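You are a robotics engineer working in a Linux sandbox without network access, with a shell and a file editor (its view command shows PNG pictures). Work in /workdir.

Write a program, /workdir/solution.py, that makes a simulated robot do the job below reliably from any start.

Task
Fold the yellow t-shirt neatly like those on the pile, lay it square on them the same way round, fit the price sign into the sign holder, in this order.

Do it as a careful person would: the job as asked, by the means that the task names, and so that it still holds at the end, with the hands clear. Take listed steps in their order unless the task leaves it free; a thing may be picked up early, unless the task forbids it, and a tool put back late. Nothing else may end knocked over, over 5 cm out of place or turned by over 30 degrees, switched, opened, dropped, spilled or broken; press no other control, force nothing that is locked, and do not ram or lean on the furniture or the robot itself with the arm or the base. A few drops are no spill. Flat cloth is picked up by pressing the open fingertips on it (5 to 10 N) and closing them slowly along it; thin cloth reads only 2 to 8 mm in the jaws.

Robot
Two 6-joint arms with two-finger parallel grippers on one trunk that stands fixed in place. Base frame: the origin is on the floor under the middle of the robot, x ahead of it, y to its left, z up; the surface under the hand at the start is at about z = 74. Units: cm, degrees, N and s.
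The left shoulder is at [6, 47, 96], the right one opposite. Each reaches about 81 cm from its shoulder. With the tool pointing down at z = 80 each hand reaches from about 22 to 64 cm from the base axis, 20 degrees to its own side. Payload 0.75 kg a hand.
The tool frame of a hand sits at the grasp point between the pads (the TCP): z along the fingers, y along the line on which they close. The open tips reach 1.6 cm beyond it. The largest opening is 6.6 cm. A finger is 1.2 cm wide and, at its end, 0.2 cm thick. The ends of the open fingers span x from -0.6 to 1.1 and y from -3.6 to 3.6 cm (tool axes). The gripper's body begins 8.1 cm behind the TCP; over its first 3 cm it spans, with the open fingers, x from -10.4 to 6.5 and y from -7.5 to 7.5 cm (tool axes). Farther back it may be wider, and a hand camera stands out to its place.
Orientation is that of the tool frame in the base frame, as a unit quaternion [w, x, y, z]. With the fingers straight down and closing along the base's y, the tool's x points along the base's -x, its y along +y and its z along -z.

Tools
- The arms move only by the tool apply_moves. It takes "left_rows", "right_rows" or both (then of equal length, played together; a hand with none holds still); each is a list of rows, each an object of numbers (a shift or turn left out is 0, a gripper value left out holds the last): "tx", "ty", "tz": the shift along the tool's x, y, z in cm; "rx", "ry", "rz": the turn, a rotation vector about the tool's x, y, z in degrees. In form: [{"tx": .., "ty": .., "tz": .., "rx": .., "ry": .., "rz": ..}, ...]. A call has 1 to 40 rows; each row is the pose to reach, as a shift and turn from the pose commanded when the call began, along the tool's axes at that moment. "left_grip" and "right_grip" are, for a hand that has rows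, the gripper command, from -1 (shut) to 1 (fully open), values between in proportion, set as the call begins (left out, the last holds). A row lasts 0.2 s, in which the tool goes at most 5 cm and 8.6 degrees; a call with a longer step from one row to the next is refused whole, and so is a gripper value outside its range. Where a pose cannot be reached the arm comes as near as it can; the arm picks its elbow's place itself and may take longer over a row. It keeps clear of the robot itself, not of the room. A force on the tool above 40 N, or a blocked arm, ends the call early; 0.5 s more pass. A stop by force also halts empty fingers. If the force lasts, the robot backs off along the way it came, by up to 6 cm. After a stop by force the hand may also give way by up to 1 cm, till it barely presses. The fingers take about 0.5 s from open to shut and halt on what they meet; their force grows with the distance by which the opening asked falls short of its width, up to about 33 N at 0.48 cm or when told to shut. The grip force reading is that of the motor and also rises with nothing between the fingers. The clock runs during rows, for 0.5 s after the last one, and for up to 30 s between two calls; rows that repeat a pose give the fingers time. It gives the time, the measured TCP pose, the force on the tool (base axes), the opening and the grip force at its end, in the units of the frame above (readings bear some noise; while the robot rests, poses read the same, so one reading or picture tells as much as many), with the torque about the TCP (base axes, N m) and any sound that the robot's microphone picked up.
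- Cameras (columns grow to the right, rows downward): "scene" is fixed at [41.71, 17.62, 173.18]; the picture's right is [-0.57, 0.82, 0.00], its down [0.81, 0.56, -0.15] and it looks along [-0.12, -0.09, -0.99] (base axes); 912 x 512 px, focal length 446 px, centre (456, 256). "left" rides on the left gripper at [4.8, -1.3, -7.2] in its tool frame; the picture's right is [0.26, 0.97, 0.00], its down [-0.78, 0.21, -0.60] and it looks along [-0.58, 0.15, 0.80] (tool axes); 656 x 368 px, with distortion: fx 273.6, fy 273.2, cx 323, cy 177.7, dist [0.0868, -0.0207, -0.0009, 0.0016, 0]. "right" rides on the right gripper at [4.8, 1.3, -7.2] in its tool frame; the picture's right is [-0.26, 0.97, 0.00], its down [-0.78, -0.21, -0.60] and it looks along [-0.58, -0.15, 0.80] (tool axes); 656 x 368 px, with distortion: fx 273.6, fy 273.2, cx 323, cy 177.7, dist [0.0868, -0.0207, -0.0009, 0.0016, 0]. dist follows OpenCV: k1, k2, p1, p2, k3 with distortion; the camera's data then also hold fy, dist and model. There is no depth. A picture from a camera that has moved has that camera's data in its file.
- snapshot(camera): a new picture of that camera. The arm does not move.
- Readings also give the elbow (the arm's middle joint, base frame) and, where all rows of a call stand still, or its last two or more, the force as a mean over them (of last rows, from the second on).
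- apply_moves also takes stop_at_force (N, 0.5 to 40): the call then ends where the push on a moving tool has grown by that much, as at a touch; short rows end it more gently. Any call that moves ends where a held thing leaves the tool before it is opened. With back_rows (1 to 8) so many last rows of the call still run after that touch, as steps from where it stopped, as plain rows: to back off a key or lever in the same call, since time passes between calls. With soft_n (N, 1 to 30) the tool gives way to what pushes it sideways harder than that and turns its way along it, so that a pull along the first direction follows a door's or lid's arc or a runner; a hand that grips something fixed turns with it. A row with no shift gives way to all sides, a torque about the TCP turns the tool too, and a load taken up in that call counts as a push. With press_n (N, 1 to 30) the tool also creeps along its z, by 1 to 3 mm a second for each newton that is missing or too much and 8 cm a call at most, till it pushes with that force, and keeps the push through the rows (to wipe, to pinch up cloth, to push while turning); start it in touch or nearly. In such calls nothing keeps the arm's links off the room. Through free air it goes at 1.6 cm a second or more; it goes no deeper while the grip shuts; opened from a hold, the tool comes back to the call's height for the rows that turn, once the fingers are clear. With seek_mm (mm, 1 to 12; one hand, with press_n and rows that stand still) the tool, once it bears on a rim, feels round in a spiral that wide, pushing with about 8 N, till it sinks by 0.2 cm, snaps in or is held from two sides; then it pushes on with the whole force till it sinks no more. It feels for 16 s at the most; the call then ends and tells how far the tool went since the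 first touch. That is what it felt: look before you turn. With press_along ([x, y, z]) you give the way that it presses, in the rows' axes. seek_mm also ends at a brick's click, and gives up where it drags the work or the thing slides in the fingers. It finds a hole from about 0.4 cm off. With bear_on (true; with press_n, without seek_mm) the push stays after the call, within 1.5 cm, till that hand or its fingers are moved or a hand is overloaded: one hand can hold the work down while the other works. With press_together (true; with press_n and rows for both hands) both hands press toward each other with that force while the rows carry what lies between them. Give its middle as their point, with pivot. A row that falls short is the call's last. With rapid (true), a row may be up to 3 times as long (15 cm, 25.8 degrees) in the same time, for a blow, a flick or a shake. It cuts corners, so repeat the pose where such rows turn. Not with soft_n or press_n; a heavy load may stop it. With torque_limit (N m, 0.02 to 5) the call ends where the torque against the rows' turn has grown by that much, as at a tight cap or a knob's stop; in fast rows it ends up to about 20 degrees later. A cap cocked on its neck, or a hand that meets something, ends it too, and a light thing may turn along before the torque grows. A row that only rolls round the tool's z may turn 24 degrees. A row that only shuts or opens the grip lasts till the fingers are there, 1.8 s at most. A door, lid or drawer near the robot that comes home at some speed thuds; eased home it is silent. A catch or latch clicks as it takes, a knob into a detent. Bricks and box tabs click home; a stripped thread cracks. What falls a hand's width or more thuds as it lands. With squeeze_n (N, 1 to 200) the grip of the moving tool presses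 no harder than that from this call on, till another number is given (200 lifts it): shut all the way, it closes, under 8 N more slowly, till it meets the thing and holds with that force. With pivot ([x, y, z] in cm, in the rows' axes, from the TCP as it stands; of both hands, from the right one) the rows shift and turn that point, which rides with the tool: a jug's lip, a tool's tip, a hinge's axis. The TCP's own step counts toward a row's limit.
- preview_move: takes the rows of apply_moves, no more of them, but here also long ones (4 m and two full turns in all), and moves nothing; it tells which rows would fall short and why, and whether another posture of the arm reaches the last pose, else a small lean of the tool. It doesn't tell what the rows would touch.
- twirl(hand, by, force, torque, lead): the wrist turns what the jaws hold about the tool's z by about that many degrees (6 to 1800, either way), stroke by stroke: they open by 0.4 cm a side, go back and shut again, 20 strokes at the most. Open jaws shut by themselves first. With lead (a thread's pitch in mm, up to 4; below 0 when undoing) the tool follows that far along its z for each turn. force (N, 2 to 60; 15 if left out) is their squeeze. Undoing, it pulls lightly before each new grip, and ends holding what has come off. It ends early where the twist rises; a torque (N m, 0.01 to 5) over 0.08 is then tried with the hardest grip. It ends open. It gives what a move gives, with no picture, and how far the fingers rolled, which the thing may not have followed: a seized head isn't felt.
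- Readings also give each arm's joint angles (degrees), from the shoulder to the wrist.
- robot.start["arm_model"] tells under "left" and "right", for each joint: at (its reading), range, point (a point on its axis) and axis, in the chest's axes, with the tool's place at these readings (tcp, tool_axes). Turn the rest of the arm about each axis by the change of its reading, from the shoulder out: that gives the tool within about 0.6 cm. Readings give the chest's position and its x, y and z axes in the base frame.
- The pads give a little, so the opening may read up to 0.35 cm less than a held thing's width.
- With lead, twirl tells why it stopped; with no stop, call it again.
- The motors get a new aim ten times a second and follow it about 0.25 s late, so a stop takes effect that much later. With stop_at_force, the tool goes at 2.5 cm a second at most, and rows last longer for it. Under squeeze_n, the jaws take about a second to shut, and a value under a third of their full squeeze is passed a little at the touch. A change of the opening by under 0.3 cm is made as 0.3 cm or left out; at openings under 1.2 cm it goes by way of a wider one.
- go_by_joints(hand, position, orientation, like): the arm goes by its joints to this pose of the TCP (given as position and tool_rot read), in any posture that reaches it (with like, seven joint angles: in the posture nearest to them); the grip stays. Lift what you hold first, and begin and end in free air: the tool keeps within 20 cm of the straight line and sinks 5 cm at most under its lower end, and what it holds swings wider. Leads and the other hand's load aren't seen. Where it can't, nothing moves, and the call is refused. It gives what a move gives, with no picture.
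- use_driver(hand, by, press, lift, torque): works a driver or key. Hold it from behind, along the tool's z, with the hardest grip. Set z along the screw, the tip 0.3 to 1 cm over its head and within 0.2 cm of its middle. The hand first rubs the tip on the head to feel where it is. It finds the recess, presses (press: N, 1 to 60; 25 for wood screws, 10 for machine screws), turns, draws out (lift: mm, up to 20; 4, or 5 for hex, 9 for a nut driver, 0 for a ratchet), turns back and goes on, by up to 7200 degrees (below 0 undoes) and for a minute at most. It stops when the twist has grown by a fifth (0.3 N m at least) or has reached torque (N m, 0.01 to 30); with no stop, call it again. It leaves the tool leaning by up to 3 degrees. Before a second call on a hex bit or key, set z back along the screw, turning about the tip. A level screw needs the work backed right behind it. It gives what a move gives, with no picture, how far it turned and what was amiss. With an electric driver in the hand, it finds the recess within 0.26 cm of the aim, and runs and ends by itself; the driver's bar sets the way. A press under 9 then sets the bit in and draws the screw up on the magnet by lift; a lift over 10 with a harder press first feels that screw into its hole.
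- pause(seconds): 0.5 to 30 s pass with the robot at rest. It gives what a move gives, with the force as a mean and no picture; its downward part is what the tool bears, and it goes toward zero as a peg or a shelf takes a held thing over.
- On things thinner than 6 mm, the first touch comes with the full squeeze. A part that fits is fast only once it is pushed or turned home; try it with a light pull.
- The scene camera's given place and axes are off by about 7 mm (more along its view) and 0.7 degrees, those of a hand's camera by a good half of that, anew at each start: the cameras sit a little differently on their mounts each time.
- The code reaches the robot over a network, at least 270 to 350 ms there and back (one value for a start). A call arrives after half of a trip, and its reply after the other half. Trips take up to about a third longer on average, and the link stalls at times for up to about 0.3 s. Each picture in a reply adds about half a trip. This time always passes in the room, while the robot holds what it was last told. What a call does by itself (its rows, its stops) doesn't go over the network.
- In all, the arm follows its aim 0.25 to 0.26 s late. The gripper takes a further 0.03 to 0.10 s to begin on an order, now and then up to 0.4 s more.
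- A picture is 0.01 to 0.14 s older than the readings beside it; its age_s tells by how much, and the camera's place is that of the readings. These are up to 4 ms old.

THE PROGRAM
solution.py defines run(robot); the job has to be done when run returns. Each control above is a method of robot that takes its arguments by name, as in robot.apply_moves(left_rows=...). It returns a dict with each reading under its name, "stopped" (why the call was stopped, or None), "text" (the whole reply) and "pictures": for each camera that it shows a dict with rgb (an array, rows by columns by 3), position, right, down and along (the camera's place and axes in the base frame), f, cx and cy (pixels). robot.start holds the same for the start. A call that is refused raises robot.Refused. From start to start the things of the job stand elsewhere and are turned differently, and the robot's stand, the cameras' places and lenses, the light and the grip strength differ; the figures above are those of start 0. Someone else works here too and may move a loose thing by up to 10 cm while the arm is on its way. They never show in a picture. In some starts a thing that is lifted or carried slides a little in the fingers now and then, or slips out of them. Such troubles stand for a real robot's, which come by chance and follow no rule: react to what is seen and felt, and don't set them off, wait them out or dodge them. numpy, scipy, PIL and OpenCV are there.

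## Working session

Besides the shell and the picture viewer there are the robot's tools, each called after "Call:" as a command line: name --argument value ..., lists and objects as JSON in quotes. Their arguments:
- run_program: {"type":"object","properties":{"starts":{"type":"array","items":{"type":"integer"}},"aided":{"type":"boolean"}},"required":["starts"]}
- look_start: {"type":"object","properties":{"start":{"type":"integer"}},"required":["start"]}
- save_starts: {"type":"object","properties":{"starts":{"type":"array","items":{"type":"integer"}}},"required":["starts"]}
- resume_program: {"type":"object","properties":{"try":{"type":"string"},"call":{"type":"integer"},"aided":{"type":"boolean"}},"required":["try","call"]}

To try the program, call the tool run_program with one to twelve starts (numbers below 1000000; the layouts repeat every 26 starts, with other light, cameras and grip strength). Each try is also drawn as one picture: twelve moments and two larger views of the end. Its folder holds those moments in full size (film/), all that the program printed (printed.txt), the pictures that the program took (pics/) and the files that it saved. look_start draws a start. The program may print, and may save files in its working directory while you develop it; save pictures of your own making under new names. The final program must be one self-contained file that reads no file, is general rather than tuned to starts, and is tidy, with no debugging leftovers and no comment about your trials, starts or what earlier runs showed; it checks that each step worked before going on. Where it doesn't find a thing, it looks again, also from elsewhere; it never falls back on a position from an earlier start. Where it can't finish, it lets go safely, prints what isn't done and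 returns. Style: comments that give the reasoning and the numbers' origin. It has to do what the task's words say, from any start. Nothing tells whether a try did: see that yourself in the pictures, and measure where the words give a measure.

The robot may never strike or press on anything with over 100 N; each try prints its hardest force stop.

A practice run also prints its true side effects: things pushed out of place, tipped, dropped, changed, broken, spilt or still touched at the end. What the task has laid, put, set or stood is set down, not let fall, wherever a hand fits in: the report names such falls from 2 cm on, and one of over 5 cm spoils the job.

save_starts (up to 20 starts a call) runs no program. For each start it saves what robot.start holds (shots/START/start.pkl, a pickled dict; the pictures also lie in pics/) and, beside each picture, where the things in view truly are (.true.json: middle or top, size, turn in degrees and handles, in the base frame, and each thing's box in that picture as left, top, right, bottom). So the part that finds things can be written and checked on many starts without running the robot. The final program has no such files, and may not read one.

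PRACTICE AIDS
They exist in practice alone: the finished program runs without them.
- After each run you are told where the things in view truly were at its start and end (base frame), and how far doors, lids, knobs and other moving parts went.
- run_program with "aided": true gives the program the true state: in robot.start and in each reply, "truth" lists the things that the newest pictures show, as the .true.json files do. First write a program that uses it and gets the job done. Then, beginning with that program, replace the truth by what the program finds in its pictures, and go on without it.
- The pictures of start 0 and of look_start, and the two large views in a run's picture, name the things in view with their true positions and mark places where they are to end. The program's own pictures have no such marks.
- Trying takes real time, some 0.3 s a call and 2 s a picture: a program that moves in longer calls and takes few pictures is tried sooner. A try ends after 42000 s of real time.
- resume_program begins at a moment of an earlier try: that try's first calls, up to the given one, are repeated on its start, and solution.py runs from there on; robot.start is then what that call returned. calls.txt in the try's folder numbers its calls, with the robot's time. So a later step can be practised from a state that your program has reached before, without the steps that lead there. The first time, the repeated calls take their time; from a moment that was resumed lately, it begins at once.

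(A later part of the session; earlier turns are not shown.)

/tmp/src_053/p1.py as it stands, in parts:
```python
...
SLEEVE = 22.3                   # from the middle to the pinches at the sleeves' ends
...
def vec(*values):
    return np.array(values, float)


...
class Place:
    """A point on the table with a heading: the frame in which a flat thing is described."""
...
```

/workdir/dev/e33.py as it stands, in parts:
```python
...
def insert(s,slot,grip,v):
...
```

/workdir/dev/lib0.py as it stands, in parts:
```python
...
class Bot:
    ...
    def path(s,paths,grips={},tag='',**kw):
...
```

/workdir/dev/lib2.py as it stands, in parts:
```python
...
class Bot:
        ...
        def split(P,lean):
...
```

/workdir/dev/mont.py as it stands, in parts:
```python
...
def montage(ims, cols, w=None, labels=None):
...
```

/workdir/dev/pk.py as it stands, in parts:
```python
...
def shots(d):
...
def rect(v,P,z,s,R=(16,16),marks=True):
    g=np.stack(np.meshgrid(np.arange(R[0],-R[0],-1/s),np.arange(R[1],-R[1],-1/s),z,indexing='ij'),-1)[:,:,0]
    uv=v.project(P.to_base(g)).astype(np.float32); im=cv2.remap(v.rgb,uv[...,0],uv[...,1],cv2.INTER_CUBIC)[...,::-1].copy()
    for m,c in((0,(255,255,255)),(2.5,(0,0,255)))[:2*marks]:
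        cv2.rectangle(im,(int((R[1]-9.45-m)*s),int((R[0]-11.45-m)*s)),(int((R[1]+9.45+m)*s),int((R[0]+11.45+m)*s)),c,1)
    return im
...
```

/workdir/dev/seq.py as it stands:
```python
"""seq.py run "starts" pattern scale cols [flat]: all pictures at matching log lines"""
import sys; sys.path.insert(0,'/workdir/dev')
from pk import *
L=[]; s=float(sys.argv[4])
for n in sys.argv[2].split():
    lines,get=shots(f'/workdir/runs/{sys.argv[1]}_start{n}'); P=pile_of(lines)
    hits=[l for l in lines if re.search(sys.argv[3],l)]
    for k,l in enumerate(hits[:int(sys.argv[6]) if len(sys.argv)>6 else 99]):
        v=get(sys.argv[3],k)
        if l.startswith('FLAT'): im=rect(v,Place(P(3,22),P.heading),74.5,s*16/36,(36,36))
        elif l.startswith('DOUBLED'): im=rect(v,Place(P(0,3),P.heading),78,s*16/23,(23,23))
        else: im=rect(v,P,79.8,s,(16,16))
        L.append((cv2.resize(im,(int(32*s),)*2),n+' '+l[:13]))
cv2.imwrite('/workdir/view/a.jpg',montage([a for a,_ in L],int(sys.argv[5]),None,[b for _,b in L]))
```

```bash
cd /workdir && grep -v "^  " runs/053_start231/log.txt | tail -n +80 | grep -v "^\[" | cut -c1-200 | head -50; python3 dev/seq.py 053 "249 231" "^(FLAT \(|DOUBLED \(|SLEEVE right)" 14 4 4
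```

```text
SUN 5.91 [-0.15 -0.13 77.3 ]
SUN 5.25 [-1.04  1.59 -0.  ]
SUN 5.99 [-0.53  0.03  0.  ]
SUN 6.07 [-0.33 -0.17  0.  ]
SUN 5.9 [ 0.  0. -0.]
MISFIT [-0.13  0.07  0.06  0.01  0.04 -0.04  0.01 -0.25  0.01  0.06  0.   -0.04  0.03  0.07 -0.07 -0.09 -0.09  0.22  0.07  0.05  0.16 -0.03 -0.08 -0.12 -0.04  0.14]
CAL 13 [ 0.28 -0.34 -1.  ] [-0.13  0.23 -0.43] [-0.46  0.73 -0.94  0.3   2.29] [-0.23 -0.09  0.3   0.47 -0.38]
HEAP 355.06 [48.54 22.4   0.  ] [47.63  9.74  0.  ] [50.39 35.26  0.  ] 2.03 6.93 [45. 10.  0.]
TIPS 0.9 0.8
DISTURBED 0.0
GRIP left [(0.3, 4.0), (0.23, 32.4)]
GRIP right [(0.3, 7.6), (0.23, 32.7)]
FLAT PLAN (42.9 32.2 h-40.0)
FLAT (60.1 17.8 h-40.0) (42.9 32.6 h-44.0) 1.0 0.62004304 1.0 [25.46  0.58 26.63  2.18]
DISTURBED 0.0
GRIP left [(0.23, 5.2), (0.19, 32.9)]
GRIP right [(0.42, 12.0), (0.3, 33.0)]
GRIP left [(0.19, 33.2)]
GRIP left [(0.46, 3.6), (0.27, 33.3)]
DOUBLED PLAN (47.1 -4.8 h3.3) (58.1 -7.5 h3.3)
DOUBLED (47.1 -4.8 h3.3) (46.2 -4.1 h3.3) [-0.83  0.69] -0.03 1.0 0.7072473
DOUBLED (47.1 -4.8 h3.3) (46.2 -4.1 h2.9) [-0.89  0.68] -0.62 1.0 0.7144601
COLLAR [0. 0.] 0.057
DISTURBED 0.0
GRIP right [(0.49, 7.5), (0.34, 32.8)]
GRIP left [(0.34, 33.3)]
HELD AT [ 3.46 -8.   79.23] [20.34 -7.77 79.08] [-8.29 -3.95 79.23] [ 8.6  -3.82 79.08] {'right': np.float64(35.94627366557019), 'left': np.float64(-38.16739699141309)}
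HEM 31.06 0.0 0.34 [-3.82 -0.23  9.11]
GRIP right [(0.46, 10.0), (0.34, 33.3)]
HEM 35.19 0.0 0.34 [-3.85 -0.08  9.22]
GRIP right [(0.42, 33.2)]
STATE laid {'name': 'yellow t-shirt', 'centre': [55.3, -7.3, 79.3], 'corners': [[49.6, -18.0, 80.2], [68.4, -14.8, 79.5], [63.6, 3.4, 79.2], [43.0, 0.1, 79.0]], 'top_z': 82.1, 'own_corners': [[61.8, -
PACKET [-1.21  0.66] 4.99 0.6336468
TROUBLE the shirt does not lie neatly folded and square on the pile
PUSH Stroke(hand='left', start=array([46.37659406, -3.20990698,  0.        ]), shift=array([5.9899526 , 0.34708482, 0.        ]), heading=np.float64(-31.683732772588108), pile=(62.6 -7.1 h-13.7))
DISTURBED 0.0
PILE want (62.6 -7.1 h-13.7) got (63.0 -9.5 h-11.6) home (65.2 -9.7 h3.4)
SIGN (39.7 -20.8 h89.1)
CLOSE [(0.7, 0, (43.5 -9.3 h88.6), 0)]
CLOSE [(0.77, 0, (39.5 -21.1 h89.4), 0)]
FOOT [43.57 -9.23 74.54]
FOOT [43.57 -9.23 74.54]
CLOSE [(0.62, 0, (43.6 -9.3 h88.3), 0)]
CLOSE [(0.66, 0, (43.6 -9.3 h88.2), 0)]
SEATED [ 0.01 -0.01  0.  ]Traceback (most recent call last):
  File "/workdir/dev/seq.py", line 6, in <module>
    lines,get=shots(f'/workdir/runs/{sys.argv[1]}_start{n}'); P=pile_of(lines)
                                                                ~~~~~~~^^^^^^^
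  File "/workdir/dev/pk.py", line 24, in pile_of
    l=next(l for l in lines if l.startswith('DOUBLED PLAN')); q=nums(l); F=Place(vec(q[0],q[1],0),q[2]); return Place(vec(q[3],q[4],0),q[5]) if len(q)>3 else Place(F(11.2,-3.3),q[2])
StopIteration
```

View /workdir/view/a.jpg

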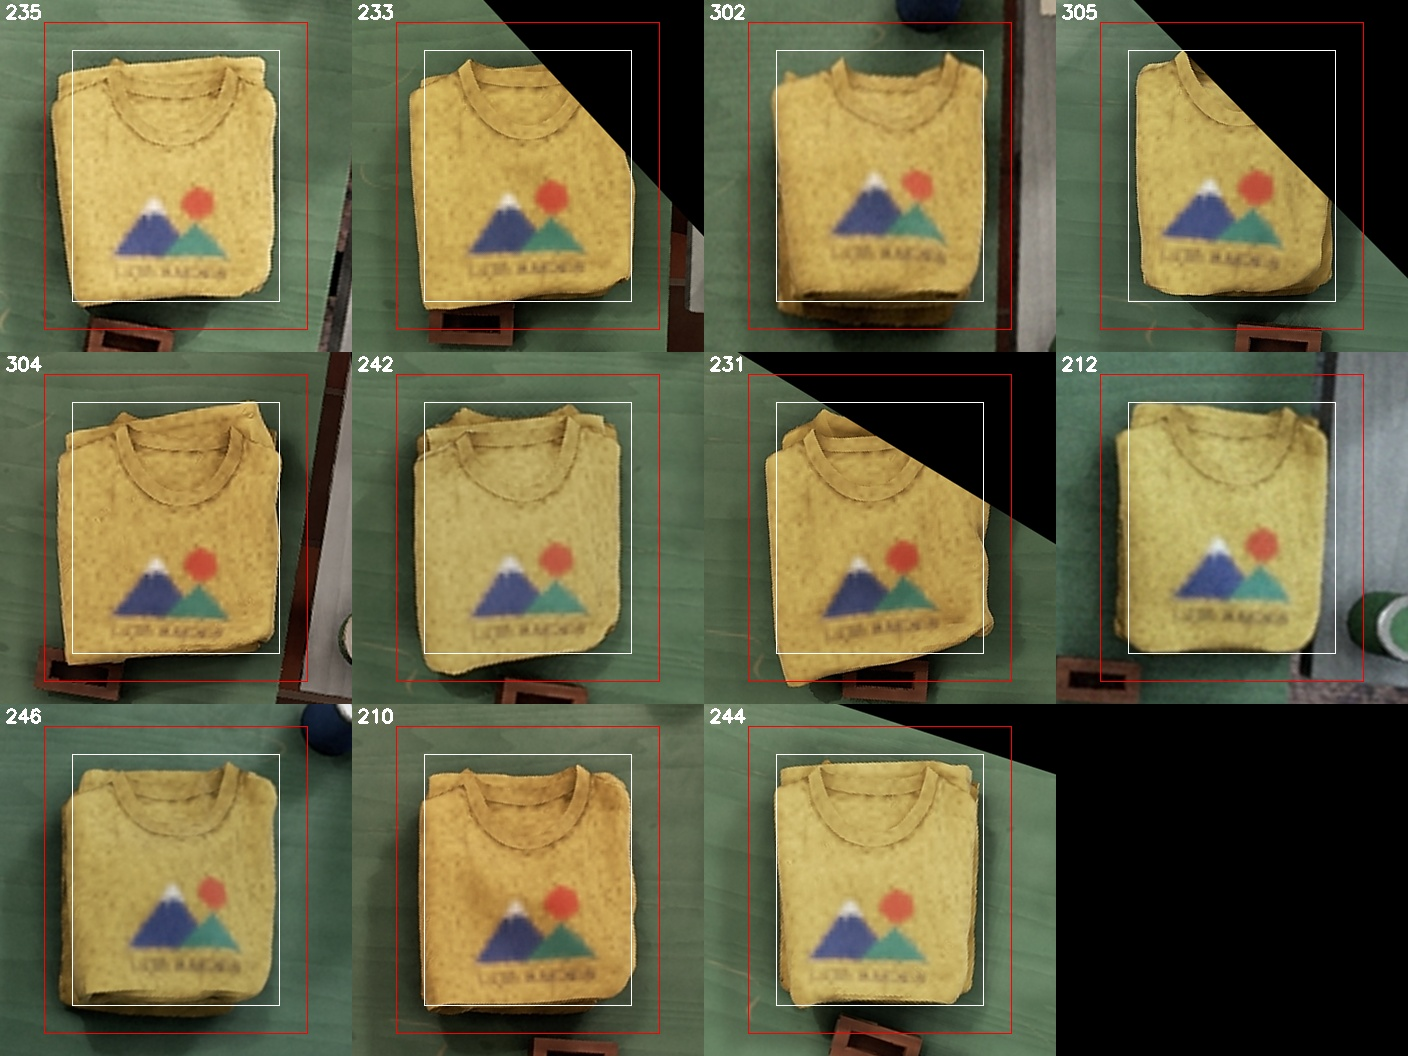

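```bash
cd /workdir && cat > dev/raw.py <<'EOF'
"""raw.py run start "pat;pat" : raw scene pictures at log patterns (pat#k = k-th hit)"""
import sys; sys.path.insert(0,'/workdir/dev')
from pk import *
lines,get=shots(f'/workdir/runs/{sys.argv[1]}_start{sys.argv[2]}'); L=[]
cx,cy=(float(sys.argv[4]),float(sys.argv[5])) if len(sys.argv)>5 else (52,18)
for p in sys.argv[3].split(';'):
    p,_,k=p.partition('#'); v=get(p,int(k or 0))
    if v: L.append((rect(v,Place(vec(cx,cy,0),0),75,8,(32,40),False),p+k))
cv2.imwrite('/workdir/view/a.jpg',montage([a for a,_ in L],2,None,[b for _,b in L]))
EOF
python3 dev/raw.py 053 249 "^HEAP#0;^HEAP#1;^HEAP#2;^FLAT \(#0"; cat src/dev.py | head -70
```

```text
import time, pickle, sys
np.set_printoptions(linewidth=400,suppress=True); _F=open('log.txt','w'); _T0=time.time(); _N=[0]
def log(*a): print(*[np.round(x,2) if isinstance(x,(np.ndarray,float)) else x for x in a],file=_F,flush=True)
Place.__repr__=lambda s:'(%.1f %.1f h%.1f)'%(s.origin[0],s.origin[1],s.heading)
def _note(s,hands):
    L=s.reply; f=sys._getframe(1)
    while isinstance(f.f_locals.get('self'),Arms) and f.f_code.co_name not in('park',): f=f.f_back
    extra=[l[:150] for l in L['text'].split('\n') if l and not l.startswith(('clock','left_','right_','chest','stops so far')) and 'joints allow' not in l]
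    log(f"[{_N[0]} {f.f_code.co_name} t={L['clock']} w={time.time()-_T0:.0f}]",' | '.join(f"{h[0]} {np.round(L[h+'_position'],1)} e{np.round(s.lag(h),1)} F{np.round(L[h+'_ft_force']).astype(int)} o{L[h+'_opening']} g{L[h+'_grip_force']} q{np.round(L[h+'_joint angles'][3:]).astype(int)}" for h in hands),extra or '')
Arms.note=_note
def balls(q): return np.array([(0,0,.8,q[0]),(0,0,-2,q[1]),(0,0,-5,q[2])]+[(0,y,-q[3],q[4]) for y in np.linspace(-q[5],q[5],5)]+[(-q[6],y,-q[7],q[8]) for y in(-1,1)]+[(-5,0,-11,q[9]),(q[10],0,-q[11],q[12])]+[(0,0,-z,q[13]) for z in(13,16,19,22)])
BS=[balls([.8,1.5,2.2,9.5,2,5.5,8.2,8.5,2.5,2,4.5,9,2,3.]),balls([0.8,1.2,2.1,8.4,1.5,5.1,8.4,11.,1.2,1.9,4.2,9.,1.7,4.9])]
def gap(a,b):
    return min((np.linalg.norm((a[0]+a[1].apply(B[:,:3]))[:,None]-(b[0]+b[1].apply(B[:,:3])),axis=-1)-B[:,3][:,None]-B[:,3]).min() for B in BS)
_play=Arms.play
def play(self,rows,*a,**k):
    for h,p in rows.items():
        m=min(posture(h,*q)[0] for q in p)
        if m<0: log('   REACH',_N[0]+1,h,round(m,1))
    n=len(next(iter(rows.values()))); g=[gap(*[rows[h][i] if h in rows else self.aimed[h] for h in HANDS]) for i in range(0,n,2)]
    if min(g)<1: log('   GAP',_N[0]+1,round(min(g),1),int(np.argmin(g))*2,n)
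    return _play(self,rows,*a,**k)
Arms.play=play
TRUTH={}
class Spy:
    def __init__(s,r): s.r=r; s.start=r.start; s.Refused=r.Refused; s.keep(r.start); s.saved=[]; s.last=r.start
    def keep(s,res):
        T={}
        for t in res.get('truth') or []: T.setdefault(t['name'],[]).append(t)
        TRUTH.update(T); return T
    def __getattr__(s,k):
        def f(**a):
            res=getattr(s.r,k)(**a); _N[0]+=1
            if 'left_position' in res: s.last=res
            if k=='snapshot':
                T=s.keep(res); s.saved.append({'n':_N[0],'camera':a['camera'],'truth':T,**{q:v for q,v in s.last.items() if q not in('pictures','truth','text')}}); pickle.dump(s.saved,open('snaps.pkl','wb'))
                log('  snap',_N[0],a['camera'],*([('own',t['own_corners'],t['neck'],t['top_z']) for t in T.get('yellow t-shirt',[])] if a['camera']=='scene' else [(t['centre'],t['yaw'],t['tilt']) for t in T.get('price sign',[])]),*[(t['centre'][:2],t['yaw']+90) for t in T.get('folded yellow t-shirt',[])])
            return res
        return f
_run=run
def run(robot):
    try: main(Spy(robot))
    except Exception as e:
        import traceback; log(traceback.format_exc()); print('EXC',repr(e)[:200])
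def cheat(self,spots,cloth):
    t=TRUTH.get('yellow t-shirt')
    if t:
        o=np.array(t[0]['own_corners'])*vec(1,1,0); log('TIPS %.1f %.1f'%(np.linalg.norm(spots['right']-o[2]),np.linalg.norm(spots['left']-o[3])))
    return spots
Job.cheat=cheat
Job.force=lambda s,what,count:False
def rel(P):
    t=TRUTH.get('yellow t-shirt')
    if not t: return
    t=t[0]; c=P.to_own(np.array(t['corners']))[:,:2]; c=c[np.argsort(np.arctan2(c[:,1],c[:,0]))]
    log('   REL',P.to_own(np.array(t['own_corners']+[t['neck']]))[:,:2].ravel().round(1).tolist(),c.ravel().round(1).tolist(),t['top_z'])
def state(j,tag,P=None):
    v=next(j.views()); log('STATE',tag,TRUTH.get('yellow t-shirt',[0])[0])
    if P: rel(P)
    return v
Job.spoil=lambda s,g:g
```

View /workdir/view/a.jpg

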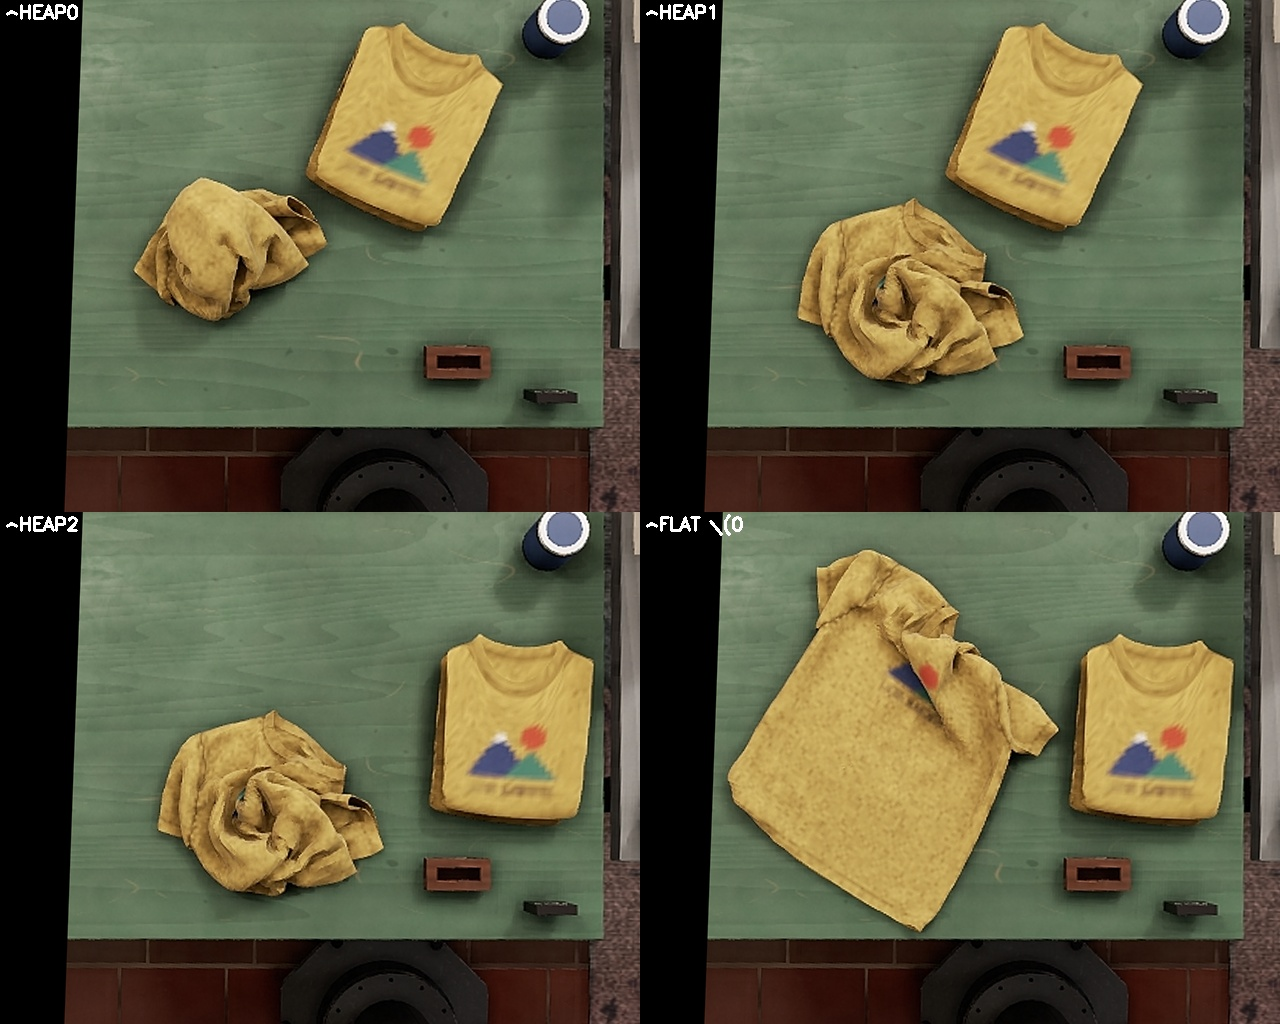

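```bash
cd /workdir && ls runs/053_start249 runs/053_start249/film; grep -n "" runs/053_start249/log.txt | sed -n 135,175p | cut -c1-220
```

```text
runs/053_start249:
calls.txt
film
film.png
log.txt
pics
printed.txt
snaps.pkl
solution.py

runs/053_start249/film:
00_0s.png
01_19s.png
02_32s.png
03_85s.png
04_112s.png
05_152s.png
06_200s.png
07_257s.png
08_304s.png
09_330s.png
10_364s.png
11_414s.png
135:[103 pinch t=205.6 w=544] l [52.3 35.4 76. ] e[-0.1  0.1 -0.2] F[0 0 2] o3.96 g0.0 q[86 -3 54 81] | r [41.8 11.  75.6] e[-0.2 -0.5 -0.4] F[ -6 -10   8] o4.0 g0.1 q[ 45   7  39 -16] 
136:[104 pinch t=207.5 w=597] l [52.5 35.4 75.8] e[ 0.   0.1 -0.3] F[-1  1 11] o3.96 g0.1 q[86 -3 53 81] 
137:[105 pinch t=209.2 w=640] l [52.4 35.3 75.8] e[-0. -0.  0.] F[0 0 9] o1.2 g2.9 q[86 -3 53 81] 
138:[106 shut_on_cloth t=210.8 w=692] l [52.5 35.3 75.8] e[ 0.  -0.   0.3] F[ 1 -1 13] o0.36 g21.6 q[86 -3 53 81] 
139:GRIP left [(0.36, 21.6)]
140:[107 pinch t=212.6 w=746] r [41.9 11.2 75.6] e[-0.1 -0.3 -0.4] F[-4 -6  8] o4.0 g0.0 q[ 44   7  39 -16] 
141:[108 pinch t=214.4 w=795] r [42.3 11.1 75.6] e[ 0.4 -0.1  0. ] F[-4 -9 11] o1.4 g0.0 q[ 44   8  39 -17] 
142:[109 shut_on_cloth t=215.5 w=827] r [42.5 11.  75.6] e[ 0.2 -0.1  0.3] F[-5 -9  9] o0.32 g5.5 q[ 44   8  38 -17] 
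143:[110 shut_on_cloth t=218.4 w=912] r [42.5 11.  75.6] e[ 0.2 -0.1  0.3] F[-1 -2  0] o0.44 g0.8 q[ 44   8  38 -17] 
144:[111 shut_on_cloth t=219.6 w=949] r [42.5 11.  75.6] e[ 0.2 -0.1  0.3] F[-2 -1  0] o0.24 g20.4 q[ 44   8  38 -17] 
145:GRIP right [(0.32, 5.5), (0.24, 20.4)]
146:[112 carry t=225.4 w=1092] l [69.5 30.9 93. ] e[-0.4 -0.6 -4. ] F[-2 -2 -2] o0.36 g21.1 q[37 -3 67  0] | r [60.4 -9.3 93.3] e[-0.7  0.7 -3.7] F[ 5  5 -1] o0.24 g21.3 q[37 -1 64  0] 
147:FLAT PLAN (41.4 37.2 h-50.0)
148:[113 carry t=228.5 w=1142] l [ 64.1  40.2 114.6] e[ 0.6 -1.3 -2.7] F[-5 -3 -3] o0.36 g21.1 q[35 -3 82  0] | r [ 29.8  12.9 116.7] e[ 0.5 -0.3 -1.3] F[ 0 -4 -4] o0.24 g21.0 q[38 -1 59  0] 
149:[114 shake_out t=232.2 w=1217] l [ 58.4  47.7 115. ] e[ 0.8 -0.8 -2. ] F[-5 -2 -3] o0.36 g20.6 q[ 32  -3 100   0] | r [ 23.9  19.8 116.8] e[ 0.6 -0.3 -1.5] F[ 1 -4 -4] o0.24 g21.7 q[38 -2 42  0] 
150:[115 carry t=234.5 w=1260] l [ 56.5  50.1 113.1] e[ 0.8 -0.7 -1.8] F[ 5 -2  4] o0.36 g20.8 q[ 35  -3 105   0] | r [ 21.9  22.  115.4] e[ 0.7 -0.3 -1. ] F[2 1 0] o0.24 g21.2 q[39 -1 35  0] 
151:[116 carry t=239.7 w=1368] l [73.9 26.8 80.6] e[-0.6 -0.7 -0.6] F[-1 -3  2] o0.36 g20.6 q[41 -3 37  0] | r [40.3 -0.1 80. ] e[-0.2  0.2 -0.4] F[4 3 0] o0.24 g21.1 q[69 -2 49  0] 
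152:[117 release t=241.4 w=1405] l [74.1 27.3 80.4] e[-0.4 -0.2 -0.8] F[-4  1  3] o3.96 g0.0 q[41 -3 37  0] | r [40.3 -0.2 79.9] e[-0.3  0.1 -0.5] F[ 1  2 -1] o4.0 g0.1 q[69 -2 49  0] 
153:[118 release t=242.9 w=1409] l [73.8 27.6 85.9] e[-0.7 -0.1 -4.3] F[-1  1 -3] o3.96 g0.0 q[35 -3 48  0] | r [40.  -0.7 86.3] e[-0.7 -0.4 -3.1] F[ 0  0 -2] o4.0 g0.0 q[65 -1 61 -1] 
154:[119 park t=244.2 w=1410] l [74.4 27.4 92. ] e[-0.2 -0.3 -3.7] F[10 -3  0] o3.96 g0.1 q[36 -3 48  0] | r [40.3 -0.4 92.6] e[-0.4 -0.1 -3.2] F[-1 -1 -2] o4.0 g0.0 q[56 -1 72  0] 
155:[120 park t=246.5 w=1412] l [ 32.2  62.6 109.3] e[ 0.5  0.2 -0.8] F[3 2 2] o3.96 g0.0 q[94 -3 97  0] 
156:[121 park t=249.2 w=1414] r [ 32.5 -62.5 109.2] e[ 0.4 -0.2 -0.8] F[ 2 -1  1] o4.0 g0.1 q[94 -2 96  0] 
157:  snap 122 scene ('own', [[49.1, 45.0, 74.2], [31.2, 23.3, 75.0], [56.8, 10.5, 75.2], [77.2, 35.2, 74.1]], [67.6, 20.3, 75.3], 78.8)
158:FLAT (55.8 20.1 h-50.0) (39.0 36.2 h-30.7) 0.95 0.72359234 1.0 None
159:[123 views t=252.8 w=1417] l [ 30.9  36.6 111.6] e[-0.3  0.2 -0.5] F[-2  2 -3] o6.56 g0.1 q[102  -3  92   0] 
160:  snap 124 left ([34.4, -10.2, 76.5], -90.0, 0)
161:[125 park t=255.4 w=1419] l [ 31.5  62.2 109.7] e[-0.1 -0.2 -0.5] F[-2 -2 -2] o6.56 g0.0 q[95 -3 97  0] 
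162:FLAT (55.8 20.1 h-50.0) (39.5 37.3 h-32.2) 0.84 0.60560703 0.95 None
163:  snap 126 scene ('own', [[49.1, 45.0, 74.2], [31.2, 23.3, 75.0], [56.8, 10.5, 75.2], [77.2, 35.2, 74.1]], [67.6, 20.3, 75.3], 78.8)
164:SLEEVE left 224 [-0.  21.5 74.7]
165:  snap 127 scene ('own', [[49.1, 45.0, 74.2], [31.2, 23.3, 75.0], [56.8, 10.5, 75.2], [77.2, 35.2, 74.1]], [67.6, 20.3, 75.3], 78.8)
166:[128 views t=261.5 w=1426] l [ 31.8  17.5 111.5] e[-0.1  0.2 -0.5] F[-2  4 -3] o6.56 g0.0 q[78 -3 92  0] 
167:  snap 129 left ([34.4, -10.2, 76.5], -90.0, 0)
168:[130 park t=264.6 w=1429] l [ 32.1  62.5 109.4] e[ 0.4  0.2 -0.8] F[4 2 1] o6.56 g0.0 q[94 -3 98  0] 
169:SLEEVE right 31 None
170:TROUBLE the shirt does not lie spread out
171:  snap 131 scene ('own', [[49.1, 45.0, 74.2], [31.2, 23.3, 75.0], [56.8, 10.5, 75.2], [77.2, 35.2, 74.1]], [67.6, 20.3, 75.3], 78.8)
172:PUSH Stroke(hand='right', start=array([ 54.75805989, -14.59281029,   0.        ]), shift=array([0.57637319, 6.97623064, 0.        ]), heading=np.float64(50.276974139775234), pile=(57.1 1.6 h-10.0))
173:[132 hover t=268.9 w=1432] r [ 54.4 -17.5  92.1] e[-0.2 -0.3 -0.7] F[-5 -4 -2] o4.0 g0.1 q[35 -2 94  0] 
174:  snap 133 scene ('own', [[49.1, 45.0, 74.2], [31.2, 23.3, 75.0], [56.8, 10.5, 75.2], [77.2, 35.2, 74.1]], [67.6, 20.3, 75.3], 78.8) ([56.9, -5.7], -5.0) ([56.6, -5.7], -7.0)
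175:DISTURBED 0.0
```

View /workdir/runs/053_start249/film.png

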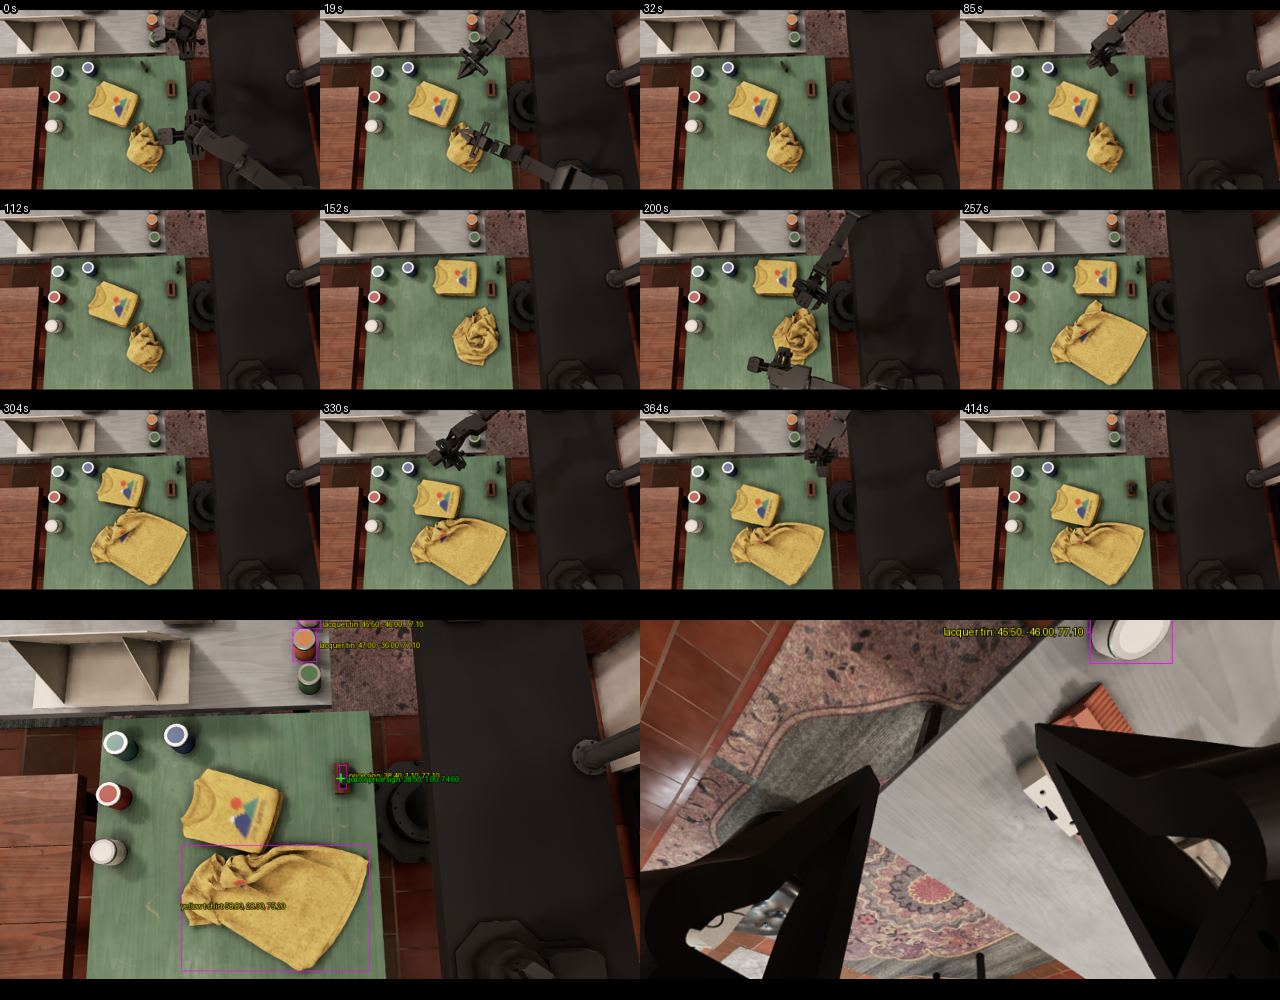

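```bash
cd /workdir && python3 dev/seq.py 053 "231 233 305 304" "^(FLAT \(|DOUBLED \(|STATE laid)" 14 4 4; for r in 043 046 048 050 053; do for d in runs/${r}_start*; do echo -n "$(basename $d) "; grep -E "^(TIPS|HEAP)" $d/log.txt | awk '/^HEAP/{printf "A%d ",$2} /^TIPS/{printf "(%s %s) ",$2,$3}'; grep -c "^SLEEVE" $d/log.txt; done; done; cat dev/seq.py
```

```text
043_start157 A271 (0.4 1.4) A319 (1.3 2.1) A319 (1.5 2.1) 0
043_start158 A323 (1.7 1.2) A292 (0.3 1.7) A292 (0.3 1.7) 0
043_start160 A332 (1.2 1.5) A354 (1.0 2.1) A353 (1.0 2.1) 0
043_start161 A289 (0.2 1.3) A347 (7.1 0.9) A360 (0.3 1.1) A412 (0.2 1.1) 0
043_start169 A362 (1.8 1.1) A300 (0.6 1.7) A299 (0.6 1.7) 0
043_start172 A349 (0.7 1.3) A335 (0.7 1.4) A335 (0.7 1.4) 0
043_start173 A325 (1.0 2.0) A350 (1.1 1.4) A350 (1.1 1.4) 0
043_start174 A276 (0.7 0.4) A342 (0.6 1.1) A364 (1.5 1.1) A365 (1.5 1.1) 0
043_start175 A382 (4.5 0.9) A282 (0.3 2.0) A341 (1.6 1.9) A341 (1.6 1.9) 0
043_start180 A277 (0.2 1.3) A433 (0.6 0.2) A434 (0.6 0.2) 0
043_start181 A292 (0.7 1.7) A347 (1.0 1.7) A347 (1.0 1.7) 0
043_start199 A327 (0.8 2.6) A340 (1.3 1.7) A340 (1.3 1.7) A341 (0.8 1.7) 0
046_start210 A304 (0.1 1.3) A347 (1.7 1.5) A347 (1.7 1.5) 0
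046_start212 A279 (0.7 1.6) A342 (1.5 2.2) A364 (1.6 2.1) A364 (1.6 2.1) 0
046_start213 A332 (1.9 1.1) A348 (0.8 2.1) A351 (0.8 2.1) 0
046_start216 A314 (1.7 2.6) A334 (0.9 1.1) A334 (0.9 1.1) 0
046_start217 A279 (0.5 1.5) A349 (0.8 1.6) A349 (0.8 1.6) 0
046_start221 A359 (0.5 1.8) A312 (0.7 0.7) A311 (0.5 0.7) 0
046_start224 A321 (0.9 2.2) A331 (0.8 2.2) A331 (0.8 2.2) 0
046_start225 A317 (0.2 1.0) A349 (0.6 1.6) A349 (0.6 1.6) 0
046_start226 A300 (0.6 1.6) A391 (0.6 0.2) A391 (0.6 0.5) A406 (1.2 0.6) 0
046_start227 A338 (0.6 1.6) A321 (0.9 1.8) A321 (0.9 1.8) 0
046_start231 A285 (0.7 0.9) A359 (0.7 1.2) A359 (0.7 1.2) 0
046_start233 A285 (0.7 1.4) A340 (1.3 1.6) A340 (1.3 1.6) 0
048_start246 A311 (0.6 1.5) A325 (0.9 1.7) A325 (0.9 1.7) 2
048_start247 A293 (0.6 1.7) A349 (10.7 1.7) A363 (10.7 1.7) 10
048_start249 A277 (0.1 1.3) A387 (0.5 1.0) A387 (0.5 1.0) 2
048_start250 A305 (0.2 1.6) A316 (0.3 1.6) A315 (0.3 1.6) 4
048_start251 A299 (0.2 1.0) A342 (0.9 1.6) A342 (0.9 1.6) 2
048_start253 A306 (0.6 2.1) A329 (1.1 2.2) A329 (1.0 2.2) 2
048_start256 A345 (0.4 1.4) A349 (0.7 1.8) A349 (0.7 1.8) 2
048_start259 A288 (1.0 1.9) A336 (1.5 1.9) A337 (1.5 1.9) 2
048_start261 A278 (0.8 1.1) A319 (1.4 1.1) A319 (1.4 1.1) 2
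048_start268 A305 (0.4 1.1) A315 (0.2 1.0) A316 (0.2 1.0) 2
048_start270 A366 (2.1 0.2) A306 (0.5 1.7) 2
048_start287 A286 (1.1 1.5) A311 (1.4 1.7) A311 (1.3 1.7) 2
050_start157 A271 (0.4 1.5) A318 (1.4 2.2) A318 (1.4 2.2) 4
050_start175 A382 (4.7 0.9) A320 (3.8 0.8) A331 (0.6 1.6) A331 (0.6 1.6) 2
050_start224 A320 (0.9 2.2) A330 (0.7 2.2) A330 (0.7 2.2) 0
050_start235 A271 (0.4 0.5) A309 (1.1 0.8) A309 (1.1 0.8) 2
050_start243 A343 (2.3 2.6) A340 (1.0 1.5) A341 (0.7 1.5) 0
050_start244 A324 (2.0 0.6) A317 (0.7 1.8) 0
050_start253 A305 (0.6 2.2) A332 (0.8 2.4) A332 (0.8 2.4) 0
050_start287 A286 (1.1 1.6) A314 (1.4 1.8) A315 (1.4 1.8) 0
050_start302 A348 (0.9 1.6) A322 (0.8 1.9) A322 (0.8 1.9) 0
050_start304 A296 (0.2 1.1) A370 (1.2 0.4) A369 (1.2 0.4) 0
050_start305 A304 (0.7 2.5) A335 (1.3 3.0) A335 (1.2 3.0) 0
050_start310 A354 (0.5 1.5) A348 (0.4 1.4) A349 (0.4 1.4) 0
053_start210 A305 (0.4 1.3) A337 (2.0 1.1) A328 (0.9 2.2) 2
053_start212 A292 (1.7 2.9) A385 (2.0 1.5) A405 (1.6 1.4) A406 (1.1 0.8) 0
053_start231 A285 (0.2 1.2) A358 (1.1 1.1) A355 (0.9 0.8) 0
053_start233 A285 (0.5 1.7) A334 (1.1 1.6) A334 (1.1 1.8) A377 (1.0 1.8) 0
053_start235 A273 (0.4 1.1) A321 (1.2 1.4) A320 (0.9 1.2) 0
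053_start242 A306 (1.0 1.3) A313 (1.7 0.7) A312 (0.2 0.7) 0
053_start244 A328 (1.9 0.6) A319 (0.8 1.6) A319 (0.7 1.6) 0
053_start246 A311 (0.6 1.5) A319 (0.9 1.6) A319 (0.7 1.6) 0
053_start249 A276 (0.4 1.3) A451 (1.0 6.6) A449 (0.9 6.6) 2
053_start302 A344 (0.7 1.4) A337 (0.8 1.6) A336 (0.5 1.3) 0
053_start304 A296 (0.2 1.1) A367 (0.9 0.7) A366 (0.9 0.7) 0
053_start305 A301 (0.3 2.0) A318 (0.5 2.2) A317 (0.6 2.4) 0
"""seq.py run "starts" pattern scale cols [flat]: all pictures at matching log lines"""
import sys; sys.path.insert(0,'/workdir/dev')
from pk import *
L=[]; s=float(sys.argv[4])
for n in sys.argv[2].split():
    lines,get=shots(f'/workdir/runs/{sys.argv[1]}_start{n}'); P=pile_of(lines)
    hits=[l for l in lines if re.search(sys.argv[3],l)]
    for k,l in enumerate(hits[:int(sys.argv[6]) if len(sys.argv)>6 else 99]):
        v=get(sys.argv[3],k)
        if l.startswith('FLAT'): im=rect(v,Place(P(3,22),P.heading),74.5,s*16/36,(36,36))
        elif l.startswith('DOUBLED'): im=rect(v,Place(P(0,3),P.heading),78,s*16/23,(23,23))
        else: im=rect(v,P,79.8,s,(16,16))
        L.append((cv2.resize(im,(int(32*s),)*2),n+' '+l[:13]))
cv2.imwrite('/workdir/view/a.jpg',montage([a for a,_ in L],int(sys.argv[5]),None,[b for _,b in L]))
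```

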